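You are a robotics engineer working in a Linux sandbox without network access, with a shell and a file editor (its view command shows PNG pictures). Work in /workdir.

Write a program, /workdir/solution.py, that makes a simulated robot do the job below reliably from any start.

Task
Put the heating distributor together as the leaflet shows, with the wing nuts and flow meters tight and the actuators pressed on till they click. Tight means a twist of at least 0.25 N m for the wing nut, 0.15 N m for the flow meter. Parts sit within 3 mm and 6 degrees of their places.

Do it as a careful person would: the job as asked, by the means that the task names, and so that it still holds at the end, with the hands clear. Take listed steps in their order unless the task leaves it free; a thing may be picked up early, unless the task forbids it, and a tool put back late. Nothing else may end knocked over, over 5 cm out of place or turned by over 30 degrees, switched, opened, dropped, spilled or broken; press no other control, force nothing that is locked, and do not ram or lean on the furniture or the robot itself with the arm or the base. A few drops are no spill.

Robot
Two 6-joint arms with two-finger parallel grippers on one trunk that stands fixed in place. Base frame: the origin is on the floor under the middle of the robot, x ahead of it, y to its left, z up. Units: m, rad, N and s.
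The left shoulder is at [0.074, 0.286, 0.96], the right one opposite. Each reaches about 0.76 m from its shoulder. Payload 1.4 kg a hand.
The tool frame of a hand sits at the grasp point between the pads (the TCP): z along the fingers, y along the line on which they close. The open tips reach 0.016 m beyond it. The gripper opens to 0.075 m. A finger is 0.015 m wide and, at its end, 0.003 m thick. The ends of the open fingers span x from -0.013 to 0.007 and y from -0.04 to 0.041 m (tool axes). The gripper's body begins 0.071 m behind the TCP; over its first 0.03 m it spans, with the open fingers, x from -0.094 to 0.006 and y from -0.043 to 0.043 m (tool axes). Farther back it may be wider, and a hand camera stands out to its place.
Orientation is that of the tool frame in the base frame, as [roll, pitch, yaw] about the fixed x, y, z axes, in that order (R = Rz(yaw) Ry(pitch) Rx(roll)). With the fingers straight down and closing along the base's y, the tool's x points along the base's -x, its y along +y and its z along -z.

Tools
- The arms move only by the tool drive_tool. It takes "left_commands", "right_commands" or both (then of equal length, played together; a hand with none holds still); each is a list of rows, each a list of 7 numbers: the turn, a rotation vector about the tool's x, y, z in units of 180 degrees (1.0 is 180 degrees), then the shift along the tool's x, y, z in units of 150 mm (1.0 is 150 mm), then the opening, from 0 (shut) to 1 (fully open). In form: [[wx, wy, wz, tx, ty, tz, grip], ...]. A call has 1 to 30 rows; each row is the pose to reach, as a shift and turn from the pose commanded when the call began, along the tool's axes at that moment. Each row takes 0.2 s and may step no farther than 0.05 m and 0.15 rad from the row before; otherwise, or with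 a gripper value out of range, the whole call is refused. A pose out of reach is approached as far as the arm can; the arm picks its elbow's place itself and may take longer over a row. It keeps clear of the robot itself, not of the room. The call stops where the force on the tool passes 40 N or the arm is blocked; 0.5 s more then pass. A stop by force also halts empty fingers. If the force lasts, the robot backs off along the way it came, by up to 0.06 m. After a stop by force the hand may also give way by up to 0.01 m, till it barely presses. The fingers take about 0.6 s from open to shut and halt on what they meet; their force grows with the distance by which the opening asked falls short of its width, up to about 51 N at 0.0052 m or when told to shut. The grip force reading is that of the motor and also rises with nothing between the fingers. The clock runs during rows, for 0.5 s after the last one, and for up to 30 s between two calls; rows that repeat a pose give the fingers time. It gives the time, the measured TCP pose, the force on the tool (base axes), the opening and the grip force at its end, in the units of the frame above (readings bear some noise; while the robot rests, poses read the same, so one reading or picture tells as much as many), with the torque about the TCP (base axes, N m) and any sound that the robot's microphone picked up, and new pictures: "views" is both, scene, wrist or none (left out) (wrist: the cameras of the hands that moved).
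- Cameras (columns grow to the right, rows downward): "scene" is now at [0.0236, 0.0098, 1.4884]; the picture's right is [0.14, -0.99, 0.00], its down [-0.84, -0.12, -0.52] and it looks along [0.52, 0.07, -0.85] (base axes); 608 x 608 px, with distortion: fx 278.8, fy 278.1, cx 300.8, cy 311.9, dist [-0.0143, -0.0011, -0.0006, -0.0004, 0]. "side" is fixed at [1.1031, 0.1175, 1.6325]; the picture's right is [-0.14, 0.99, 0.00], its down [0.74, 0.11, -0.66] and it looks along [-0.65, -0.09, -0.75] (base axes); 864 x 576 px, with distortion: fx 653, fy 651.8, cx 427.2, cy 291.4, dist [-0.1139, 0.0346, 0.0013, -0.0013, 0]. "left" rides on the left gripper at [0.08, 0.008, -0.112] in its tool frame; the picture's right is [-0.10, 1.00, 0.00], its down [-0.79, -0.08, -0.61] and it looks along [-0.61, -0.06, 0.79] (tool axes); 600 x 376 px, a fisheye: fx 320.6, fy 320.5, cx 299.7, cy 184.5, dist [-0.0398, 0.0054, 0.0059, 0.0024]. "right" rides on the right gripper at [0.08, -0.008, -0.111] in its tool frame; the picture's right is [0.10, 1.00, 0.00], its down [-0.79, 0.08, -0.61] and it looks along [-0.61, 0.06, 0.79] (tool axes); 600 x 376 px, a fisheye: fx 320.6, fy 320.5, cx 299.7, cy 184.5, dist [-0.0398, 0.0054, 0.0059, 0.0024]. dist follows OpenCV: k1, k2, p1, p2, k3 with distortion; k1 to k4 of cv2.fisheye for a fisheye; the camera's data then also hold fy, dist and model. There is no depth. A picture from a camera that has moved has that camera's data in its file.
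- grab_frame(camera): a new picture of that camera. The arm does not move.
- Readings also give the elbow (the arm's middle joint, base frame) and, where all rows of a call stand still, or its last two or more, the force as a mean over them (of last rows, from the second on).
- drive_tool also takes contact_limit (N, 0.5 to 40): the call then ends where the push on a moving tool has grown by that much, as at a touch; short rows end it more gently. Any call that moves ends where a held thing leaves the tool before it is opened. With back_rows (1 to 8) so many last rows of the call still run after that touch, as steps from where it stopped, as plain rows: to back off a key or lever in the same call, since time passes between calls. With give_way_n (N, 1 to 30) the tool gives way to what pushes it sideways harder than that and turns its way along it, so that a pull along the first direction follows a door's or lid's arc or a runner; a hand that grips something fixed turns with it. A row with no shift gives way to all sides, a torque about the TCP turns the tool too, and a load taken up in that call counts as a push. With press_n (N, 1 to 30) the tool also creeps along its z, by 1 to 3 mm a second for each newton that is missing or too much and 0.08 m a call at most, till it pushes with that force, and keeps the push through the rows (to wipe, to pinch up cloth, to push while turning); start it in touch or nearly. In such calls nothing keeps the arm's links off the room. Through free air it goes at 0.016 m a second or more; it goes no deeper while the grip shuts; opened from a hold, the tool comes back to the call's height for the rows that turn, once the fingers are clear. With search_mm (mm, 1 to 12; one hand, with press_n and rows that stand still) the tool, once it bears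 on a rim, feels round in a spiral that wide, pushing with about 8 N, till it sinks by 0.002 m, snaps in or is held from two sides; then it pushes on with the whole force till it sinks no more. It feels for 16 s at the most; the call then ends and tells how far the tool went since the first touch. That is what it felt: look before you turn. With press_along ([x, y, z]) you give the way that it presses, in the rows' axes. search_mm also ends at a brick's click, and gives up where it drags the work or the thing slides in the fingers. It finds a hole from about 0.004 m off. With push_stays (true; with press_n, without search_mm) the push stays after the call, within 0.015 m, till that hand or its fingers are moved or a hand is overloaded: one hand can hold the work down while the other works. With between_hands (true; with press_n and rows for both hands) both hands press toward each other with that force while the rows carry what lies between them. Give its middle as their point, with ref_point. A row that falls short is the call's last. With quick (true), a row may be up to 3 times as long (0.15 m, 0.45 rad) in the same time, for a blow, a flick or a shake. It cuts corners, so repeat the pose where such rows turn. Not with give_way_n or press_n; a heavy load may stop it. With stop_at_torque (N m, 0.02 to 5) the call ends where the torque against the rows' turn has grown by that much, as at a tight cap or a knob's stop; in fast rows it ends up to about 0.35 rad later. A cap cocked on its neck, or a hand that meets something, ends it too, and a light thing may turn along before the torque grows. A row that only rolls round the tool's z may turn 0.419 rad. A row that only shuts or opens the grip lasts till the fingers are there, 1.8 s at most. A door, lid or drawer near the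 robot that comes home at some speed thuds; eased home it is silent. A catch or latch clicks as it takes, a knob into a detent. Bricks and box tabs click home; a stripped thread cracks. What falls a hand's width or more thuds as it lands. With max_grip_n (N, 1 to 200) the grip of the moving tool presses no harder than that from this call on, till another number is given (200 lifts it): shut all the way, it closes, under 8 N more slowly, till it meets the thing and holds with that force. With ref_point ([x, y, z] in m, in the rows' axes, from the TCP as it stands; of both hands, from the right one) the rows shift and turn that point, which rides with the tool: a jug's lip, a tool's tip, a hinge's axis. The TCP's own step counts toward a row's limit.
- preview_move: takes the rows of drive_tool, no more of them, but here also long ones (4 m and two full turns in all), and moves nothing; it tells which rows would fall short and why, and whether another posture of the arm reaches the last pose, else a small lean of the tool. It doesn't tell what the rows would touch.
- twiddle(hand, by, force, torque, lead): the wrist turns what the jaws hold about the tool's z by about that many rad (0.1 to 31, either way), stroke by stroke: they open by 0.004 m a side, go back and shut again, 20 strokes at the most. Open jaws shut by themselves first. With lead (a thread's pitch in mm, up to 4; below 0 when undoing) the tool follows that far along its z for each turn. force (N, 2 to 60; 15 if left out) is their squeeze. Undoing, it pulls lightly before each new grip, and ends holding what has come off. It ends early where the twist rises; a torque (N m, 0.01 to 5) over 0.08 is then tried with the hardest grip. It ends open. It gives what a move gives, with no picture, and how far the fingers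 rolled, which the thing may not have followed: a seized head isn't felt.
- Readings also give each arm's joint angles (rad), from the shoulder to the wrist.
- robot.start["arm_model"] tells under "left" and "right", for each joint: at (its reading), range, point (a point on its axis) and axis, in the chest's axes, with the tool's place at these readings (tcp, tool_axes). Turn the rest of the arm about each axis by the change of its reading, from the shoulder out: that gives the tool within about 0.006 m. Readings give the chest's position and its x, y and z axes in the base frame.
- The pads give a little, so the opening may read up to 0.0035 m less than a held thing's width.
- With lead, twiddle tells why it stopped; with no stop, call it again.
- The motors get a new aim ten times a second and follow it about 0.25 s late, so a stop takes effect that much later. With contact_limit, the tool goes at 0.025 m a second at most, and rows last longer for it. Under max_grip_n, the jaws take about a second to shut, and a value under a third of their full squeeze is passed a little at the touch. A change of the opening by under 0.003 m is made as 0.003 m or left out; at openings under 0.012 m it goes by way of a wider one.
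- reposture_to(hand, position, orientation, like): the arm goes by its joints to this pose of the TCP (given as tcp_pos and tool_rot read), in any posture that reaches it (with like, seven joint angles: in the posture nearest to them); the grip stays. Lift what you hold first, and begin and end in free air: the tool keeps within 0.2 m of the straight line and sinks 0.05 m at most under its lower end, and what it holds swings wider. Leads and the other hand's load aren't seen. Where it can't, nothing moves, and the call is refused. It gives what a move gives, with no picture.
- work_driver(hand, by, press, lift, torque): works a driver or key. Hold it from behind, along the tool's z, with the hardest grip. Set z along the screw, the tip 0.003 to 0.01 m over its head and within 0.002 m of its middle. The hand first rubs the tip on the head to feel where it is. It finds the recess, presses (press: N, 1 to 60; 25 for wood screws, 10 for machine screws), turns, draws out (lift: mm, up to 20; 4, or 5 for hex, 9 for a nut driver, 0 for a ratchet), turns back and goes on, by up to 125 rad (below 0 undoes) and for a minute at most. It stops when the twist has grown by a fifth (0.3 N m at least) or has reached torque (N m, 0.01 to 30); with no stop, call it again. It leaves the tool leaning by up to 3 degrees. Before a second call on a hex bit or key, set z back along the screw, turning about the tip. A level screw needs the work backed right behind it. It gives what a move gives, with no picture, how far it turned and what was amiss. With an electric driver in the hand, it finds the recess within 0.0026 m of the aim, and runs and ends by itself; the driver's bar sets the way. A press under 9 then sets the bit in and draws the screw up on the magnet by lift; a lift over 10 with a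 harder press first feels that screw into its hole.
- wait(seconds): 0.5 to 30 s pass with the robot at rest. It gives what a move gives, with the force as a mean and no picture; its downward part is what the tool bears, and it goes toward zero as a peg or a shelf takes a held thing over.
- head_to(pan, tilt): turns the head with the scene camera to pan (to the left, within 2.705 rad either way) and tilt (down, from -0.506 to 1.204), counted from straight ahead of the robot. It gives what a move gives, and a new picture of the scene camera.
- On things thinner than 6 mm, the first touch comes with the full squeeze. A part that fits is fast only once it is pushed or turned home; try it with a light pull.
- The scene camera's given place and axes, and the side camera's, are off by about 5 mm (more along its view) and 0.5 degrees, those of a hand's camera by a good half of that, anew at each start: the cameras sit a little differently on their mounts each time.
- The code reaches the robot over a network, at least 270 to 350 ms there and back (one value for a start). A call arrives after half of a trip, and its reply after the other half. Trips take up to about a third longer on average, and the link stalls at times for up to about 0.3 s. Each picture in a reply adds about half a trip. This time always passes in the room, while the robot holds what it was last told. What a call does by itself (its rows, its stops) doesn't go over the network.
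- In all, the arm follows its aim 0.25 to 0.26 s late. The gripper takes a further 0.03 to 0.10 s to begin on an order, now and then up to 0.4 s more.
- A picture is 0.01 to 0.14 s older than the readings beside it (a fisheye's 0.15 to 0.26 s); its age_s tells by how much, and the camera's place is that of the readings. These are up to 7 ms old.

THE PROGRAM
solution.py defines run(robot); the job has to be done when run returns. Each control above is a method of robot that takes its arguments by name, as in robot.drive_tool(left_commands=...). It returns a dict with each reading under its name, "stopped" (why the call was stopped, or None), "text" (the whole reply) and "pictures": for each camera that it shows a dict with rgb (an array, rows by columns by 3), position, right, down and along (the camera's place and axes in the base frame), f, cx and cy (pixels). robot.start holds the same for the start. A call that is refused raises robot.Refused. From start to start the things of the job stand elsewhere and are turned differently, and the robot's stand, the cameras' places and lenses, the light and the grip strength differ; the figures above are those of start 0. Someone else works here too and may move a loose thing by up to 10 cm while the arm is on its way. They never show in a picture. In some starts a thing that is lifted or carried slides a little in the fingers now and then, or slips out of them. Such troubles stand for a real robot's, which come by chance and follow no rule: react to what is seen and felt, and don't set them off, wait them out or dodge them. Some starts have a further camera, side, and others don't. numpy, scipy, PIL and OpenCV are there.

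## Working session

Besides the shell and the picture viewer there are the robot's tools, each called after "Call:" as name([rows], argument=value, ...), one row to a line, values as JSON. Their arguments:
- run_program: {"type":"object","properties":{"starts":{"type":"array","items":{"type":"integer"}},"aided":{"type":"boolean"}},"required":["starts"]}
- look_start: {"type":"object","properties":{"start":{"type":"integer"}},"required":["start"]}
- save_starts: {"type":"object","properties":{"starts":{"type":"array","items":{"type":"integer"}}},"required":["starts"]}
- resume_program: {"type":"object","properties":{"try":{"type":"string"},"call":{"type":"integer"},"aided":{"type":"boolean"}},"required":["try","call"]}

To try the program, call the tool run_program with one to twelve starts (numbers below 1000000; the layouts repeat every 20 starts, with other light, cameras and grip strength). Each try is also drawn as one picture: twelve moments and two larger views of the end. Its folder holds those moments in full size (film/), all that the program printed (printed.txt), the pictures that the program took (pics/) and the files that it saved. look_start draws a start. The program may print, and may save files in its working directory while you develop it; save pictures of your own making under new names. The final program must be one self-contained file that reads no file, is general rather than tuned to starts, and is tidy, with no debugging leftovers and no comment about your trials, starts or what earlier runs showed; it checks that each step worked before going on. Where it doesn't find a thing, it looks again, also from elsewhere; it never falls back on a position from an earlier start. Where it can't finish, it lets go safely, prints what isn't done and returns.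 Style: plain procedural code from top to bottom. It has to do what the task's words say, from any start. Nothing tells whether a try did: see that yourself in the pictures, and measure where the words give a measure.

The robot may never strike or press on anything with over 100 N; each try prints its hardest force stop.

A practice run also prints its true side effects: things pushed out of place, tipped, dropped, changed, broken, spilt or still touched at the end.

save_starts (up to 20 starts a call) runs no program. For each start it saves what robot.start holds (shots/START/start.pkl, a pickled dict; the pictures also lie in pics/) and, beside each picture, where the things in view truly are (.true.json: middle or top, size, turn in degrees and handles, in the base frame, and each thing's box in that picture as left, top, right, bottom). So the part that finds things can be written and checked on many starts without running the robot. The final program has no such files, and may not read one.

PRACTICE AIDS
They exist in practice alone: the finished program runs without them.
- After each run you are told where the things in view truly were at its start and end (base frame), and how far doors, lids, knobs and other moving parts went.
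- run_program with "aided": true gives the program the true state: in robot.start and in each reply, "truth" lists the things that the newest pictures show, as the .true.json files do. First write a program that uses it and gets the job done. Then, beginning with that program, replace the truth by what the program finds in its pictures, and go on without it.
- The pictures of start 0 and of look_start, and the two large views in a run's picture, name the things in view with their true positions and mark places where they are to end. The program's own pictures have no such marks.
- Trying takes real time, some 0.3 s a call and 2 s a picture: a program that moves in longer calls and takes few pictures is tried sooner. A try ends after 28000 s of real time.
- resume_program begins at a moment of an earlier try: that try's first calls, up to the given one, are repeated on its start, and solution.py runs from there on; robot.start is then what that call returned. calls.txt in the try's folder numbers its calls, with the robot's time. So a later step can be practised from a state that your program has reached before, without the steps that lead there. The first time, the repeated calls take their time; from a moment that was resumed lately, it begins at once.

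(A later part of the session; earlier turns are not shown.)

```bash
cd /workdir && cat src/p1_base.py src/dev.py
```

```text
"""Assemble the heating distributor: bars, straps, wing nuts, flow meters, actuators.

Lengths are in metres unless a name or docstring says mm. A pose is a 4x4 matrix in the base frame.
"""
import functools
import itertools
from types import SimpleNamespace

import cv2
import numpy as np
from scipy import ndimage
from scipy.optimize import least_squares
from scipy.spatial import ConvexHull
from scipy.spatial.transform import Rotation

TABLE = 0.74
HANDS = ('left', 'right')
Y, Z = np.eye(3)[1:]
S = SimpleNamespace()


class Setback(Exception):
    """A step did not work out; the caller looks again and retries."""


def failure(hand, text):
    """A setback for which the hand's last target is to blame, so that the next plan prefers another."""
    S.arm[hand].failures += [S.arm[hand].target] * (S.arm[hand].target is not None)
    return Setback(text)


# ---------------------------------------------------------------- geometry

def unit(v):
    return v / (np.linalg.norm(v, axis=-1, keepdims=True) + 1e-12)


def spin(axis, angle):
    """Rotation matrix about the x (0), y (1) or z (2) axis."""
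    i, j = (axis + 1) % 3, (axis + 2) % 3
    matrix = np.eye(3)
    matrix[i, i] = matrix[j, j] = np.cos(angle)
    matrix[j, i] = np.sin(angle)
    matrix[i, j] = -matrix[j, i]
    return matrix


def pose(position=(0, 0, 0), rotation=np.eye(3)):
    matrix = np.eye(4)
    matrix[:3, :3], matrix[:3, 3] = rotation, position
    return matrix


def inverse(a):
    return pose(-a[:3, :3].T @ a[:3, 3], a[:3, :3].T)


def apply(a, points):
    return np.asarray(points, float) @ a[:3, :3].T + a[:3, 3]


def to_vector(a):
    return np.r_[a[:3, 3], Rotation.from_matrix(a[:3, :3]).as_rotvec()]


def from_vector(v):
    return pose(v[:3], Rotation.from_rotvec(np.array(v[3:], float)).as_matrix())


def lifted(a, height):
    return pose(Z * height) @ a


def backed(a, distance):
    return a @ pose(-Z * distance)


def turned_about(where, centre, angle):
    return pose(centre, spin(2, angle)) @ pose(-centre) @ where


def apart(a, b):
    """Distance and angle between two poses."""
    step = to_vector(inverse(a) @ b)
    return np.linalg.norm(step[:3]), np.linalg.norm(step[3:])


def heading(v):
    return np.arctan2(v[1], v[0])


def levelled(where):
    return pose(np.r_[where[:2, 3], TABLE], spin(2, heading(where[:3, 0])))


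# ---------------------------------------------------------------- arm kinematics
# Joints: base yaw, shoulder, elbow, wrist pitch, wrist yaw, roll.

BASE = {'left': np.array([0.06, 0.3, 0.96]), 'right': np.array([0.06, -0.3, 0.96])}
SIGN = {'left': np.array([-1, 1, 1, 1, -1, -1]), 'right': np.ones(6)}
LOW = np.array([-2.5, -1.535, 0.33, -1.535, -1.535, -2.059])
HIGH = np.array([2.5, 2.059, 3.054, 1.535, 1.535, 2.059])
AXES = (2, 1, 1, 1, 0, 2)
LINKS = np.array([[0.02, 0, 0], [0, 0, 0.264], [-0.06, 0, 0.245], [0, 0, 0.074], [0, 0, 0], [0.044, 0, 0.1663]])
FRICTION = np.array([[-4.8, -24, -20, -15, -13.7, -12], [3.4, 17, 14, 14, 12.7, 10]]) / 1000
STIFFNESS = np.array([80, 80, 80, 10, 10, 10])
BAR_CENTRE, BAR_WEIGHT = np.array([-0.016, 0, 0]), 7.5
BACKLASH = np.array([0.0029, 0.001, 0.0004, 0.0008, 0.0023, 0.0008])


def chain(hand, q):
    """The tool pose, and a point on and the direction of each joint axis."""
    rotation, point, points, axes = S.arm[hand].base[:3, :3], apply(S.arm[hand].base, BASE[hand]), [], []
    for axis, angle, link in zip(AXES, q, LINKS):
        points.append(point)
        axes.append(rotation[:, axis])
        rotation = rotation @ spin(axis, angle)
        point = point + rotation @ link
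    return pose(point, rotation), np.array(points), np.array(axes)


def forward(hand, q):
    return chain(hand, q)[0]


def as_read(hand, q):
    """The tool pose that the robot itself reckons from its motors' angles."""
    return inverse(S.arm[hand].base) @ forward(hand, q)


def offsets(hand, q):
    """By how much the joints stand off their motors' angles: a constant, and the sag under the arm's weight."""
    moments = np.cumsum(([8.5, 5.3, 1.76] * np.sin(np.cumsum(q[1:4]) - [0, 0.24, 0]))[::-1])[::-1]
    return S.arm[hand].offset + np.r_[0, [0.0007, 0.0003, 0.005] * (moments - [7.7, 5.2, 0]), 0, 0]


def solve_many(hand, tools):
    """Joint angles for an array of tool poses; a pose out of reach gets a straight elbow."""
    tools = inverse(S.arm[hand].base) @ tools
    rotation = tools[..., :3, :3]
    wrist = tools[..., :3, 3] - rotation @ LINKS[5] - BASE[hand]
    yaw = np.arctan2(wrist[..., 1], wrist[..., 0])
    ahead = np.cos(yaw) * rotation[..., 0, 2] + np.sin(yaw) * rotation[..., 1, 2]
    aside = np.cos(yaw)[..., None] * rotation[..., 1, :] - np.sin(yaw)[..., None] * rotation[..., 0, :]
    pitch = np.arctan2(ahead, rotation[..., 2, 2]) % (2 * np.pi)
    out = np.hypot(wrist[..., 0], wrist[..., 1]) - LINKS[0, 0] - LINKS[3, 2] * np.sin(pitch)
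    up = wrist[..., 2] - LINKS[3, 2] * np.cos(pitch)
    upper, fore = LINKS[1, 2], np.hypot(LINKS[2, 0], LINKS[2, 2])
    bend = np.arccos(np.clip((out ** 2 + up ** 2 - upper ** 2 - fore ** 2) / (2 * upper * fore), -1, 1))
    shoulder = np.arctan2(out, up) - np.arctan2(fore * np.sin(bend), upper + fore * np.cos(bend))
    elbow = bend + np.arctan2(-LINKS[2, 0], LINKS[2, 2])
    return np.stack([yaw, shoulder, elbow, pitch - shoulder - elbow, -np.arcsin(np.clip(aside[..., 2], -1, 1)),
                     np.arctan2(aside[..., 0], aside[..., 1])], -1)


def solve_joints(hand, tool, margin=0.0):
    """Joint angles that reach a tool pose and stay `margin` inside their limits, or None."""
    q = solve_many(hand, tool)
    return q if slack(hand, q) >= margin else None


def slack(hand, q):
    """How far the joints are from their limits, as the motors read them; 0.01 m of spare reach counts as 0.1 rad."""
    read = q - S.arm[hand].offset
    return np.minimum(np.minimum(read - LOW, HIGH - read).min(-1), 0.64 * (read[..., 2] - 0.24) ** 2)


def pointing(azimuth, tilt=0.0, roll=0.0):
    """Tool rotation with the fingers down, tipped towards an azimuth; at no roll the camera trails."""
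    return spin(2, azimuth) @ spin(1, -tilt) @ spin(2, roll) @ np.diag([-1.0, 1, -1])


def bearing(hand, point):
    return heading(point - BASE[hand])


def radius(hand, point):
    return np.linalg.norm((point - BASE[hand])[:2])


def nearer_hand(point):
    return min(HANDS, key=lambda hand: radius(hand, point))


def remoteness(point):
    return radius(nearer_hand(point), point)


# ---------------------------------------------------------------- moving the arms
# A joint stops short of its aim by its friction and yields to loads, so the aims run ahead of the path.

def begin(robot):
    S.robot, S.reply, S.things, S.arm, S.balance = robot, robot.start, [], {}, {}
    S.random, S.head, S.blanks, S.snapped = np.random.default_rng(0), np.eye(4), [], False
    for hand in HANDS:
        S.arm[hand] = SimpleNamespace(offset=np.zeros(6), base=np.eye(4), mount=np.eye(4), side=np.zeros(6),
                                      lag=FRICTION.copy(), aim=None, width=0.075, load=None, hold=None, taken=None,
                                      weight=0.0, squeeze=200, gripped=0.0, view=None, target=None, failures=[])
        take_over(hand)


def jacobian(hand, q, point):
    _, points, axes = chain(hand, q)
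    return np.hstack([np.cross(axes, point - points), axes]).T


def readings(hand):
    """The motors' angles, refined by the steadier reading of the tool's pose."""
    q = SIGN[hand] * (np.array(S.reply[hand + '_joint angles'])[[0, 1, 3, 4, 5, 6]] - [0, 0, 0, 0, np.pi / 2, 0])
    tool, weight = as_read(hand, q), np.repeat([8.0, 1.5], 3)
    turn = Rotation.from_euler('xyz', S.reply[hand + '_tool_rot']) * Rotation.from_matrix(tool[:3, :3].T)
    miss = weight * np.r_[S.reply[hand + '_tcp_pos'] - tool[:3, 3], turn.as_rotvec()]
    effect = weight[:, None] * jacobian(hand, q, forward(hand, q)[:3, 3])
    return q + np.linalg.solve(effect.T @ effect + 0.2 * np.eye(6), effect.T @ miss)


def joints(hand):
    q = readings(hand)
    return q + offsets(hand, q) - BACKLASH * S.arm[hand].side


def tool_pose(hand):
    return forward(hand, joints(hand))


def opening(hand):
    return S.reply[hand + '_opening']


def take_over(hand):
    """Command the pose that the arm has, so that its aim is known again."""
    S.arm[hand].aim = readings(hand)
    tool = as_read(hand, S.arm[hand].aim)
    try:
        S.reply = S.robot.reposture_to(hand=hand, position=tool[:3, 3].tolist(), like=list(S.reply[hand + '_joint angles']),
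                                       orientation=Rotation.from_matrix(tool[:3, :3]).as_euler('xyz').tolist())
    except S.robot.Refused:
        pass


def drive(hand, aims, width=None, **options):
    """Send motor aims as rows. Returns whether all of them were played."""
    arm = S.arm[hand]
    steps = [] if width is None or abs(width - arm.width) < 0.001 else [arm.aim]
    arm.width = arm.width if width is None else float(np.clip(width, 0, 0.075))
    for before, after in zip([arm.aim] + list(aims), aims):
        distance, angle = apart(forward(hand, before), forward(hand, after))
        count = int(max(distance / 0.04, angle / 0.125, np.abs(after - before).max() / 0.2)) + 1
        steps += list(np.linspace(before, after, count + 1)[1:])
    for first in range(0, len(steps), 30):
        part, start = steps[first:first + 30], inverse(forward(hand, arm.aim))
        rows = [np.r_[to_vector(start @ forward(hand, q))[[3, 4, 5, 0, 1, 2]], arm.width] for q in part]
        rows = np.array(rows) / [np.pi, np.pi, np.pi, 0.15, 0.15, 0.15, 0.075]
        S.reply = S.robot.drive_tool(**{hand + '_commands': rows.tolist()}, **options)
        arm.aim = part[-1]
        done = not S.reply['stopped'] and 'out of reach' not in S.reply['text']
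        S.snapped |= 'snap' in S.reply['text'] or 'click' in S.reply['text']
        slipped = 'left the tool' in (S.reply['stopped'] or '')
        if not done:
            take_over(hand)
        if arm.load and not arm.width and (slipped or opening(hand) < 0.003):
            lost, arm.load, arm.weight = arm.load, None, 0
            lose(lost, tool_pose(hand) @ arm.hold)
            raise Setback('the %s slipped from the fingers' % lost.kind)
        if not done:
            return False
    return True


def aim_for(hand, q, lead, push=0.0):
    """The aim that brings the joints to `q` from the side `lead`, bearing the load and pushing down (per joint, in N)."""
    arm, tool = S.arm[hand], forward(hand, q)
    aim = q - offsets(hand, q) + arm.lag.mean(0) + lead * (arm.lag[1] - arm.lag[0]) / 2
    aim += BACKLASH * np.where(lead == 0, arm.side, lead) - push * jacobian(hand, q, tool[:3, 3])[2] / STIFFNESS
    if arm.weight:
        aim += arm.weight * jacobian(hand, q, apply(tool @ arm.hold, BAR_CENTRE))[2] / STIFFNESS
    return np.clip(aim, LOW + 0.01, HIGH - 0.01)


def follow(hand, path, width=None, free=True, push=0.0, pushing=False):
    """Move through joint positions, one row each. A free move teaches how far the joints lag.

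    A push builds up over the first rows, unless the hand is pushing already.
    """
    arm = S.arm[hand]
    before = readings(hand)
    start = last = joints(hand)
    lead, side, aims = np.zeros(6), arm.side, []
    for q in path:
        moving = np.abs(q - last) > 0.0011
        lead, last = np.where(moving, np.sign(q - last), lead), np.where(moving, q, last)
        aims += [] if aims or pushing else [aim_for(hand, start, 0.7 * lead)]
        aims.append(aim_for(hand, q, lead, push * (1 if pushing else min(1, len(aims) / min(len(path), 4)))))
    done = drive(hand, aims + aims[-1:], width)
    moved = readings(hand) - before
    arm.side = np.where(np.abs(np.array(path) - start).max(0) > 0.03, lead, np.clip(side + moved / BACKLASH, -1, 1))
    if free and done:
        miss = np.clip(path[-1] - joints(hand), -0.02, 0.02)
        arm.lag = np.clip(arm.lag + 0.4 * miss * [lead < 0, lead > 0], FRICTION - 0.02, FRICTION + 0.02)
    return done


def straight(hand, start, goal, stride=0.01):
    """Joint positions along a straight line of the tool, or None."""
    distance, angle = apart(start, goal)
    count = int(max(distance / stride, angle / (6 * stride))) + 1
    step = to_vector(inverse(start) @ goal)
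    path = [solve_joints(hand, start @ from_vector(step * k / count)) for k in range(1, count + 1)]
    return None if any(q is None for q in path) else path


def shift(hand, goal, stride=0.01, **options):
    path = straight(hand, tool_pose(hand), goal, stride)
    if path is None:
        raise failure(hand, 'the %s arm cannot go straight to its goal' % hand)
    return follow(hand, path, **options)


def settle(hand, goal, point, way, within, slop=(0.004, 0.03)):
    """Bring a point of the tool frame onto the line along `way` through its goal.

    The last millimetres are left to the wrist, which sticks least. `slop` is the error along the line and the
    angle that may remain.
    """
    across = np.eye(3) - np.outer(way, way)
    for attempt in range(7):
        q = joints(hand)
        tool = forward(hand, q)
        miss = apply(goal, point) - apply(tool, point)
        rough = abs(miss @ way) > slop[0] or apart(tool, goal)[1] > slop[1] or np.linalg.norm(across @ miss) > 0.005
        if rough and attempt < 3:
            shift(hand, goal, 0.005)
        elif np.linalg.norm(across @ miss) > within:
            effect = across @ jacobian(hand, q, apply(tool, point))[:3, 3:5]
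            q[3:5] += np.linalg.solve(effect.T @ effect + 1e-4 * np.eye(2), effect.T @ miss)
            follow(hand, [q])
        else:
            break


def set_jaws(hand, width, force=200):
    """Open or shut the fingers, with the joints slack."""
    drive(hand, [aim_for(hand, joints(hand), np.zeros(6))] * 2, width, max_grip_n=force)


# ======================================================== development aids
import pickle, base64, zlib, time, sys, traceback
np.set_printoptions(precision=4,suppress=True,linewidth=170)
LOGF=None
def say(*a):
    global LOGF
    if LOGF is None: LOGF=open('log.txt','w')
    print('[%d t%.0f]'%(CALLS[0],S.reply['time']),*a,file=LOGF); LOGF.flush()
CALLS=[0]; VIEWS=[]
class Spy:
    def __init__(s,r): s.r=r; s.start=r.start; s.Refused=r.Refused
    def __getattr__(s,n):
        def f(**k):
            out=getattr(s.r,n)(**k); CALLS[0]+=1
            if n=='grab_frame':
                S.reply['truth']=out.get('truth')

            if out.get('stopped') or 'out of reach' in out.get('text','') or n in('twiddle',) or 'search_mm' in k or any(w in out.get('text','') for w in('sound','click','crack','thud','heard','microphone')):
                say('   >>',n,{a:b for a,b in k.items() if 'commands' not in a},out.get('stopped'),'|',' / '.join(l for l in out['text'].split('\n') if not l.startswith(('left','right','chest','head','time','truth','stopped')))[:600])
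            return out
        return f
def mm(v): return (np.array(v)*1000).round(1)
def deg(v): return np.degrees(v).round(1)
def err(a,b):
    return '%s mm %s deg'%(mm(b[:3,3]-a[:3,3]),deg(Rotation.from_matrix(b[:3,:3]@a[:3,:3].T).as_rotvec()))
def force(h): return S.reply.get(h+'_mean force',S.reply[h+'_ft_force']),S.reply[h+'_wrist_torque']
def draw(view,scene,scale=1.0,others=None):
    im=cv2.resize(view.rgb[:,:,::-1],None,fx=scale,fy=scale,interpolation=cv2.INTER_CUBIC)
    for k,(m,T) in enumerate(scene):
        e=outline(view,m,T,view.screens+[s for j,s in enumerate(scene) if j!=k])[0]
        for u,v in pixels(view,apply(T,e[:,:3])).reshape(-1,2):
            cv2.circle(im,(int(((u+.5)*scale-.5)*16),int(((v+.5)*scale-.5)*16)),9,(0,255,0),-1,cv2.LINE_AA,4)
    return im
def snap(view,tag):
    VIEWS.append(dict(call=CALLS[0],tag=tag,view={k:v for k,v in vars(view).items() if k not in('linear','screens','match')},width=opening(view.camera) if view.camera in HANDS else 0,
        things=[(t.kind,t.pose.copy()) for t in S.things if t.kind in SHAPES],truth=S.reply.get('truth')))
def checkpoint(name):
    keep={k:v for k,v in vars(S).items() if k not in('robot','reply','things','arm')}
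    keep['things']=[{k:v for k,v in vars(t).items() if k not in('shape','evicted')} for t in S.things]
    keep['arm']={h:SimpleNamespace(**{**vars(a),'view':None,'load':None if a.load is None else S.things.index(a.load)}) for h,a in S.arm.items()}
    for k in('table','clutter','bare'): keep[k]=keep[k].clip(-.1,.1).astype(np.float16)
    pickle.dump((CALLS[0],keep),open('ck_%s.pkl'%name,'wb')); say('checkpoint',name)
def unpack(raw):
    CALLS[0],keep=pickle.loads(raw); S.balance={}; vars(S).update(keep); S.things=[]
    for k in('table','clutter','bare'):
        if k in keep: setattr(S,k,keep[k].astype(float))
    for t in keep['things']:
        t=t if isinstance(t,dict) else vars(t)
        if t['kind'] in SHAPES: vars(add_thing(t['kind'],t['pose'])).update({k:v for k,v in t.items() if k!='shape'})
    for k,v in dict(blanks=[],snapped=False,bare=keep.get('bare',keep['clutter']).astype(float)).items(): vars(S).setdefault(k,v)
    for a in S.arm.values():
        for k,v in dict(failures=[],target=None,taken=a.hold,view=None,squeeze=200,gripped=0).items(): vars(a).setdefault(k,v)
        a.base=getattr(a,'base',pose(getattr(a,'shift',np.zeros(3)))); a.load=None if a.load is None else S.things[a.load]
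def restore(robot,blob):
    unpack(zlib.decompress(base64.b64decode(blob))); S.robot=robot; S.reply=robot.start
NAMES={'distributor stand':'stand','red flow bar':'red bar','blue return bar':'blue bar','clamp strap':'strap','wing nut':'nut','flow meter':'meter','valve actuator':'actuator','meter holder':'holder','bar rest':'rest'}
def truth(kind=None):
    T=S.reply.get('truth') or []
    return [(t['name'],t['centre'],t['yaw'],t['tilt']) for t in T if kind is None or NAMES.get(t['name'])==kind]
job=run
def run(robot):
    robot=Spy(robot)
    try:
        if RESUME: restore(robot,RESUME)
        main(robot)
    except Exception:
        say(traceback.format_exc()); print(traceback.format_exc()[-600:])
    finally:
        for v in VIEWS: v['view']['rgb']=cv2.imencode('.png',v['view']['rgb'])[1]; v['view']['lens']={k:x for k,x in v['view']['lens'].items() if k!='rgb'}
        pickle.dump(VIEWS,open('views.pkl','wb'))
def near(thing):
    t=min(truth(thing.kind),key=lambda t:np.linalg.norm(np.array(t[1])-middle(thing)),default=None)
    return t and t[1:]
def tilts(T): return '%.0f/%.0f'%(deg(np.arccos(-T[2,2])),deg(np.arccos(-T[2,:3]@[-.61,0,.79])))
def where_truly(h,seat,thing=None):
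    if not AIDED[0]: return ''
    thing=thing or S.arm[h].load
    if seat is None: return ''
    S.robot.grab_frame(camera=h); t=near(thing); b=truth(FITTINGS[thing.kind].base)
    if not t or not b or seat is None: return t
    R=spin(2,np.radians(b[0][2])); c=R.T@(np.array(t[0])-b[0][1])+([0,0,.053] if thing.kind in BARS+('strap','nut') else [-.017,0,-.003])
    return 'true',mm(c-seat[:3,3]),t[1:]
AIDED=[0]
```

```bash
cd /workdir && cat src/p7_skills.py
```

```text
# ---------------------------------------------------------------- picking and placing

def fitting(base, seats, entry, rest, turns, play, pushes, grip):
    """How a kind is fitted: on what, where, how far above its seat it enters and first comes to rest, into how many
    equal turns its symmetry is split, how far off it still goes in, with what pushes, and how hard it is held."""
    return SimpleNamespace(**locals())


FITTINGS = {'red bar': fitting('stand', [(0, 0.055, 0.067)], 0.02, 0, 1, 0.0025, (2, 5, 8), 200),
            'blue bar': fitting('stand', [(0, -0.055, 0.067)], 0.02, 0, 1, 0.0025, (2, 5, 8), 200),
            'strap': fitting('stand', [(x, 0, 0.0735) for x in (-0.105, 0.105)], 0.0205, 0, 2, 0.0013, (0.5, 2.5), 200),
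            'nut': fitting('stand', [(x, 0, 0.0895) for x in (-0.105, 0.105)], 0.0165, 0.008, 24, 0.0011, (1, 3), 200),
            'meter': fitting('red bar', [(x, 0, 0.018) for x in (0, -0.05, 0.05)], 0.01, 0.005, 24, 0.0011, (1, 3), 40),
            'actuator': fitting('blue bar', [(x, 0, 0.017) for x in (0, -0.05, 0.05)], 0.011, 0.001, 24, 0.0011, (1.5, 4), 40)}


def base_of(kind):
    return things_of(FITTINGS[kind].base)[0]


def put_in_place(kinds):
    for kind in kinds:
        for thing in things_of(kind):
            if thing.place is not None:
                thing.pose = base_of(kind).pose @ thing.place


def locate_stand(view, kind):
    """Refit the stand together with the bars that lie in it, and then the bar that carries a kind."""
    stand = things_of('stand')[0]
    members = [(stand, np.eye(4))] + [(bar, bar.place) for bar in things_of(*BARS) if bar.place is not None]
    sightings = [(view, thing.shape, relative, scene_around(view, thing, S.arm[view.camera].load)) for thing, relative in members]
    found = fit(sightings, levelled(stand.pose), (0.006, 0.006, 0.004, 0.015, 0.015, 0.03))
    say('stand', round(found.share, 2), found.hits, err(stand.pose, found.pose), mm(np.sqrt(np.diag(found.spread))))
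    if found.share < 0.4:
        guess = match_at(view, gains(view, *[thing for thing, _ in members]), 'stand', middle(stand), 0.1)[1]
        moved = fit(sightings, guess, (0.01, 0.01, 0.004, 0.015, 0.015, 0.06), (16, 12, 8, 5, 3, 2, 2))
        found = moved if moved.share > 0.55 and moved.hits > 1.5 * found.hits + 40 else found
    stand.pose = found.pose
    put_in_place(FITTINGS)
    if base_of(kind) is not stand:
        bar = base_of(kind)
        bar.pose = fit_thing(view, bar, (0.001, 0.0007, 0.0005, 0.002, 0.002, 0.003), (4, 3, 2, 2)).pose
        say('bar', err(stand.pose @ bar.place, bar.pose))
        put_in_place([kind])


def locate_load(view):
    """Refit what the hand holds: close to how it was taken, unless the picture shows that it has slid."""
    arm = S.arm[view.camera]
    thing = arm.load
    others, across = scene_around(view, thing), view.tool[:3, 1]
    doubt = np.array([0.001, 0.0005, 0.001, 0.008, 0.008 if thing.kind in SMALL else 0.03, 0.008])
    found = fit([(view, thing.shape, arm.taken, others)], view.tool, doubt, (8, 5, 3, 2, 2))
    level = unit(np.cross(across, Z))
    pads = pose(apply(view.tool, 0.008 * Z), np.array([level, across, np.cross(level, across)]).T)
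    between = inverse(pads) @ view.tool @ arm.taken
    slid = fit([(view, thing.shape, between, others)], pads, doubt * [0.5 if thing.kind == 'nut' else 4, 1.5, 4, 2, 10, 2],
               (20, 16, 12, 8, 5, 3, 2, 2))
    say('load', round(found.share, 2), found.hits, err(np.eye(4), inverse(view.tool) @ found.pose), 'slid', round(slid.share, 2), slid.hits, err(pads, slid.pose))
    if slid.share > max(0.45, found.share + 0.15) and slid.hits > found.hits:
        thing.pose = slid.pose @ between
        arm.taken = inverse(view.tool) @ thing.pose
    else:
        thing.pose = found.pose @ arm.taken
    arm.hold = inverse(view.tool) @ centred(view, thing.kind, thing.pose)
    if apart(view.tool @ arm.hold, thing.pose)[0] > 0.003:
        arm.taken = arm.taken @ inverse(thing.pose) @ view.tool @ arm.hold


def approach(hand, thing, relative, width, stages):
    """Bring the hand to a pose in a loose thing's frame, looking before each stage: (distance left, tolerance).

    A thing that was found again just where a close picture had failed to show it is taken to be there.
    """
    known = thing.pose = settled(thing.kind, thing.pose)
    travel(hand, solve_many(hand, backed(known @ relative, 0.04)), width=width)
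    for distance, within in stages:
        view, thing.pose = look(hand), known
        there = track(view, thing)
        snap(view, 'locate')
        if not there and np.linalg.norm(middle(thing) - thing.doubted) > 0.008:
            thing.seen, thing.doubted = 1.0, middle(thing)
            raise failure(hand, 'the %s is not where it was' % thing.kind)
        if np.any(apart(known @ relative, thing.pose @ relative) > np.array([0.012, 0.2])):
            thing.seen = 0.1 if posture_of(thing.kind, thing.pose) != posture_of(thing.kind, known) else 1.0
            raise Setback('the %s does not lie as expected' % thing.kind)
        goal = thing.pose @ relative
        settle(hand, backed(goal, distance), 0.01 * Z, goal[:3, 2], within, (0.002 + distance / 5, 0.04))


def pick(plan, thing):
    """Take a thing and lift it. A lying nut is held gently, and by its wing tips only with the fingers on the table."""
    hand, grasp, arm = plan.hand, plan.grasp, S.arm[plan.hand]
    by_tips = thing.kind == 'nut' and grasp.width > 0.03
    approach(hand, thing, plan.turn @ grasp.tool, plan.width, [(0.018, 0.002), (0, 0.001)] + [(0, 0.0006)] * by_tips)
    if by_tips:
        lower(hand, 0.004, (1,))
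    say('at grasp', err(np.eye(4), inverse(thing.pose @ plan.turn @ grasp.tool) @ tool_pose(hand)))
    arm.hold = inverse(tool_pose(hand)) @ thing.pose @ plan.turn
    arm.squeeze = 7 if thing.kind == 'nut' and not grasp.fits else FITTINGS[thing.kind].grip
    set_jaws(hand, 0, arm.squeeze)
    say('closed', opening(hand), S.reply[hand + '_grasp_force'], force(hand))
    if opening(hand) < 0.003 or not grasp.rough and abs(opening(hand) - grasp.width) > 0.004:
        set_jaws(hand, plan.width)
        thing.seen = 1.0
        S.blanks.append(middle(thing))
        raise failure(hand, 'the fingers missed the ' + thing.kind)
    arm.hold = arm.taken = pose((0, -(arm.hold @ grasp.tool)[1, 3], 0)) @ arm.hold
    arm.load, arm.weight, arm.gripped = thing, BAR_WEIGHT * (thing.kind in BARS), opening(hand)
    shift(hand, lifted(tool_pose(hand), 0.035), 0.006)
    if grasp.fits:
        view = look(hand)
        locate_load(view)
        snap(view, 'held')
        arm.taken = arm.hold


def nod(hand, rise, push=0.0):
    """Raise or lower the hand by the shoulder alone, so that the other joints stay as they are."""
    q, shoulder = joints(hand), np.eye(6)[1]
    turn = rise / jacobian(hand, q, forward(hand, q)[:3, 3])[2, 1]
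    follow(hand, [q + shoulder * turn * k / 4 for k in range(1, 5)], free=False, push=push * shoulder)


def lower(hand, depth, pushes):
    """Nod down by `depth`, leaning on what is in the way with one push after another. Returns whether it got there."""
    goal = tool_pose(hand)[2, 3] - depth
    for push in pushes:
        nod(hand, goal - tool_pose(hand)[2, 3], push)
        say('  lower', push, mm(tool_pose(hand)[2, 3] - goal), S.reply[hand + '_ft_force'])
        if tool_pose(hand)[2, 3] < goal + 0.002:
            return True
    return False


def withdraw(hand):
    """Take the hand a little way back, or else up."""
    for goal in (backed(tool_pose(hand), 0.035), lifted(tool_pose(hand), 0.035)):
        path = straight(hand, tool_pose(hand), goal, 0.008)
        if path and follow(hand, path):
            return


def release(hand, extra=0.011):
    arm = S.arm[hand]
    thing, arm.weight = arm.load, 0
    thing.pose = tool_pose(hand) @ arm.hold
    set_jaws(hand, 0, arm.squeeze)
    set_jaws(hand, opening(hand) + extra)
    arm.load = None
    withdraw(hand)


def lay(hand, where, rest):
    """Leave the load on the table at a pose, from which it settles to another."""
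    arm = S.arm[hand]
    thing, tool = arm.load, where @ inverse(arm.hold)
    travel(hand, solve_many(hand, lifted(tool, 0.03)))
    shift(hand, lifted(tool, 0.003), 0.005, free=False)
    lower(hand, tool_pose(hand)[2, 3] - tool[2, 3] + 0.005, (2, 5) if thing.kind in BARS else (1,))
    release(hand, ROLLING_ROOM if thing.kind in BARS and apart(where, rest)[1] > 0.1 else 0.011)
    thing.pose, thing.seen, thing.tumbled = rest, 1.0, thing.tumbled or apart(where, rest)[1] > 0.1
    say('laid', near(thing))


def put_aside(hand):
    """Leave the load on a free place of the table, or else on whatever is below it."""
    arm = S.arm[hand]
    thing, grasp = arm.load, new_grasp(inverse(arm.hold), opening(hand), 0)
    stops, thing.tumbled = stopovers(thing, tool_pose(hand)[:3, 3], None), True
    costs = way_costs(thing, np.array([stop[0] for stop in stops]), slice(0, 0), hand, grasp)
    costs += [stop[1] + 12 * max(0.42, radius(hand, stop[0][:3, 3])) for stop in stops]
    for k in np.argsort(costs)[:min(300, np.isfinite(costs).sum())]:
        if lies_free(thing, stops[k][0]) and room_for(hand, grasp, thing, stops[k][0], grasp.width + 0.011) >= 0:
            return lay(hand, stops[k][0], stops[k][2])
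    for _ in range(10):
        if not lower(hand, 0.02, (2,)):
            break
    release(hand)
    lose(thing, thing.pose)


def nudges(thing, where):
    """Ways to move a thing with a fingertip, on top of it or behind it: (cost, start, stroke, push, the thing's shift)."""
    points, found = apply(where, load_points(thing.kind)), []
    top, raised = points[points[:, 2] > points[:, 2].max() - 0.001].mean(0), points[points[:, 2] > points[:, 2].min() + 0.005]
    for way in np.array([spin(2, angle)[:, 0] for angle in np.arange(24) * np.pi / 12]):
        rolling = np.linalg.norm(np.cross(way, where[:3, 2])) if thing.kind in SMALL[1:] else 0
        behind = np.r_[top[:2], points[:, 2].min() + 0.005] - way * (((top - points) @ way).max() + 0.014)
        for start, length, push in ((top - 0.003 * way, 0.06 - 0.045 * rolling ** 2, 3), (behind, 0.06, 0), (behind, 0.035, 0)):
            rooms = [gap(raised + way * length * k / 4, 0, [thing], 0.04, 0) for k in range(5)]
            if min(rooms) > min(0.004, rooms[0] - 0.001) and on_map(S.table, top + way * length) > 0.04 + 0.05 * rolling:
                nearer = [max(0.5, remoteness(point)) for point in (top, top + way * length)]
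                cost = 100 * (nearer[1] - nearer[0] + rooms[0] - rooms[-1]) + (6 * rolling if push else 1)
                found.append((cost, start, way * (length + 0.012 * (not push)), push, way * length))
    return found


def drag(thing):
    """Bring a thing that cannot be taken nearer or into the open with the shut fingertips. Returns whether it could."""
    where, options = settled(thing.kind, thing.pose), []
    attitudes = np.radians(list(itertools.product(range(-120, 121, 15), range(0, 73, 6), (0, 45, -45, 90, -90, 105, -105))))
    for hand in HANDS if thing.kind not in BARS else ():
        rotations = np.array([pointing(bearing(hand, middle(thing)) + swing, tilt, roll) for swing, tilt, roll in attitudes])
        lowest = [-0.001, 0, 0.015] - np.clip(4 * rotations[:, 2], -1, 1) * [0.0065, 0.003, 0]
        hands = np.array([pose(-rotation @ corner, rotation) for rotation, corner in zip(rotations, lowest)])
        awkward = 0.5 * np.abs(attitudes[:, 0]) + attitudes[:, 1] + np.abs(np.cos(attitudes[:, 2]))
        for cost, start, stroke, push, moved in nudges(thing, where):
            tools = pose(start) @ hands
            costs = cost + awkward + 2 * np.maximum(reach_cost(hand, tools, 0.03), reach_cost(hand, pose(stroke) @ tools, 0.03))
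            options += [(costs[k], hand, tools[k], stroke, push, moved) for k in np.argsort(costs)[:200] if np.isfinite(costs[k])]
    for _, hand, tool, stroke, push, moved in sorted(options, key=lambda option: option[0]):
        stages = [(pose(stroke * k / 4) @ tool, [thing] * bool(k or push)) for k in range(5)] + [(backed(tool, 0.025), [])]
        if all(arm_gap(hand, solve_many(hand, stage), 0, left_out) > 0.001 for stage, left_out in stages):
            say('drag', thing.kind, hand, tilts(tool), push, mm(stroke))
            relative = inverse(where) @ lifted(tool, 0.007 * bool(push))
            approach(hand, thing, relative, 0, [(0.01, 0.002), (0, 0.0015)])
            tool, thing.seen = lifted(thing.pose @ relative, -0.007 * bool(push)), 1.0
            path = straight(hand, tool, pose(stroke) @ tool, 0.004)
            if path is None:
                raise failure(hand, 'the %s is out of reach' % thing.kind)
            follow(hand, [solve_many(hand, tool)] * 4, free=False, push=push)
            follow(hand, path, free=False, push=push, pushing=True)
            nod(hand, 0.03)
            thing.pose = pose(moved) @ thing.pose
            S.arm[hand].failures.append(tool)
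            say('dragged', near(thing))
            return True
    return False


# ---------------------------------------------------------------- bringing a part into its seat

def height_over(hand, where):
    """How far the load is above a pose on its base."""
    arm = S.arm[hand]
    return (tool_pose(hand) @ arm.hold)[2, 3] - (base_of(arm.load.kind).pose @ where)[2, 3]


def likeness(first, second):
    """How alike the load looks in two pictures of the hand that holds it; far below 1 if it has turned in the fingers."""
    arm = S.arm[second.camera]
    spots = pixels(second, apply(second.tool @ arm.hold, skin(arm.load.shape, 0.002) * [0.9, 0.7, 0.9])).T[::-1]
    shades = [ndimage.map_coordinates(view.linear.mean(-1), spots, order=1, mode='nearest') for view in (first, second)]
    return np.corrcoef(np.log(np.array(shades) + 0.01))[0, 1]


def side_play(hand):
    """How far the hand gets when it is eased up and moved gently from side to side."""
    tool, reached = lifted(tool_pose(hand), 0.002), []
    for side in (0.006, -0.006, 0):
        shift(hand, tool @ pose(Y * side), 0.004, free=False)
        reached.append(tool_pose(hand)[:3, 3])
    say('side play', mm((reached[0] - reached[1]) @ tool[:3, 1]), mm(reached[2] - tool[:3, 3]))
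    return (reached[0] - reached[1]) @ tool[:3, 1]


def hover(hand, entry, looks):
    """Hold the load just over a pose on its base, on the arc that the shoulder takes.

    Gives where that arc arrives on the pose's level, in the base's frame.
    """
    arm, kind = S.arm[hand], S.arm[hand].load.kind
    tip = Z * 0.012 * (kind == 'strap')
    for _ in range(looks):
        view = arm.view = look(hand)
        locate_stand(view, kind)
        locate_load(view)
        snap(view, 'hover')
        point, target = apply(arm.hold, tip), apply(base_of(kind).pose @ entry, tip)
        way = unit(jacobian(hand, joints(hand), target)[:3, 1])
        goal = pose(0.005 * way / way[2]) @ base_of(kind).pose @ entry @ inverse(arm.hold)
        before = apply(tool_pose(hand), point)
        say('hover', err(tool_pose(hand) @ arm.hold, goal @ arm.hold), near(arm.load))
        settle(hand, goal, point, way, FITTINGS[kind].play / 2, (0.003, 0.035))
        if np.linalg.norm(apply(tool_pose(hand), point) - before) < 0.003:
            break
    now = apply(tool_pose(hand), point)
    return apply(inverse(base_of(kind).pose), now + way * (target[2] - now[2]) / way[2])


def enter(hand, seat):
    """Bring the load over its seat and feel it in, trying the likeliest spot that is left each time.

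    Pictures tell least along the line of sight; the height at which the load meets a stud shows the error on that line.
    """
    arm, kind = S.arm[hand], S.arm[hand].load.kind
    fits = FITTINGS[kind]
    entry = lifted(seat, fits.entry)
    travel(hand, solve_many(hand, lifted(base_of(kind).pose @ entry, 0.018) @ inverse(arm.hold)))
    if kind == 'meter':
        hover(hand, pose(0.008 * Y) @ entry, 2)
        lower(hand, height_over(hand, entry) + 0.008, fits.pushes)
        say('rim at', mm(height_over(hand, entry)), near(arm.load))
        entry = lifted(entry, np.clip(height_over(hand, entry), -0.006, 0.006))
        nod(hand, 0.006)
    spots = np.stack(np.meshgrid(*[np.arange(-0.0075, 0.0076, 0.0003)] * 2, [0]), -1)[:, :, 0]
    ahead = unit(np.cross(tool_pose(hand)[:3, 1], Z))
    along, across = np.moveaxis(spots @ base_of(kind).pose[:3, :3].T @ np.array([ahead, np.cross(Z, ahead)]).T, -1, 0)

    def odds(centre, length, width):
        return np.exp(-0.5 * (((along - centre) / length) ** 2 + (across / width) ** 2))

    chance = odds(0, 0.0015, 0.0009) + 0.15 * odds(0, 0.004, 0.001) + 0.04 * odds(0, 0.003, 0.003)
    for attempt in range(6 if kind in BARS else 18):
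        aim = spots.reshape(-1, 3)[ndimage.gaussian_filter(chance, fits.play / 0.0005, mode='constant').argmax()]
        earlier, landing = arm.view, hover(hand, pose(aim) @ entry, 2 if attempt else 4) - entry[:3, 3]
        say('likeness', attempt and round(likeness(earlier, arm.view), 2))
        if attempt and kind == 'nut' and likeness(earlier, arm.view) < 0.5:
            break
        inside = lower(hand, height_over(hand, entry) + min(0.008, fits.entry - fits.rest - 0.0005), fits.pushes)
        say('PECK', kind, attempt, mm(aim[:2]), mm(landing[:2]), inside, mm(height_over(hand, entry)), where_truly(hand, seat))
        height, sight = height_over(hand, entry), (tool_pose(hand) @ arm.hold)[:3, 3] - arm.view.pose[:3, 3]
        if height < -0.0035 and side_play(hand) < 0.007 if kind == 'nut' else inside:
            return
        if not attempt and kind in ('nut', 'strap'):
            chance += odds(np.clip(height * (sight @ ahead) / sight[2], -0.006, 0.006), 0.0015, 0.0009)
        chance *= 1 - 0.85 * np.exp(-(np.linalg.norm((spots - landing)[..., :2], axis=-1) / fits.play) ** 4)
        nod(hand, 0.005 + 0.01 * inside - height_over(hand, entry))
        if inside or abs(opening(hand) - arm.gripped) > 0.003:
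            break
    raise failure(hand, 'the %s does not go into its seat' % kind)


def set_down(hand, seat):
    """Take the load, which has entered its seat, all the way down and let go."""
    fits = FITTINGS[S.arm[hand].load.kind]
    rest = lifted(seat, fits.rest)
    if fits.entry - fits.rest > 0.012:
        shift(hand, lifted(tool_pose(hand), -height_over(hand, rest) - 0.002), 0.004, free=False)
    if not fits.rest or height_over(hand, rest) > 0.003:
        lower(hand, height_over(hand, rest) + 0.002, fits.pushes[:2])
    release(hand)


def check_place(hand, thing):
    """Make sure by pictures that a thing sits where it was put; if not, it counts as loose again."""
    for roll in (None, 0, 1.5, -1.5):
        view = look(hand) if roll is None else look_at(middle(thing), roll, 0.24)
        if view:
            place, thing.place = thing.place, None
            locate_stand(view, thing.kind)
            thing.place, thing.pose = place, base_of(thing.kind).pose @ place
            found = confirm(view, gains(view, thing), thing, thing.pose)
            off = to_vector(inverse(thing.pose) @ found.pose)
            snap(view, 'placed')
            say('PLACED', thing.kind, '%.2f %.2f %d' % (found.share, found.score, found.hits), mm(off[:3]), deg(off[3:]), near(thing))
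            limit = [0.004] * 3 + [0.15, 0.15, 4] if thing.kind in SMALL else [0.0022, 0.003, 0.003, 0.04, 0.06, 0.08]
            if found.share > 0.4 and found.hits > 20 and (np.abs(off) < limit).all():
                thing.place = place @ pose(off[:3] * [1, 0.5, 0] * (thing.kind in BARS))
                return
    thing.place, thing.pose, thing.seen = None, found.pose, 1.0 if found.rating < 1 else 0.2
    raise Setback('the %s does not sit right' % thing.kind)
```

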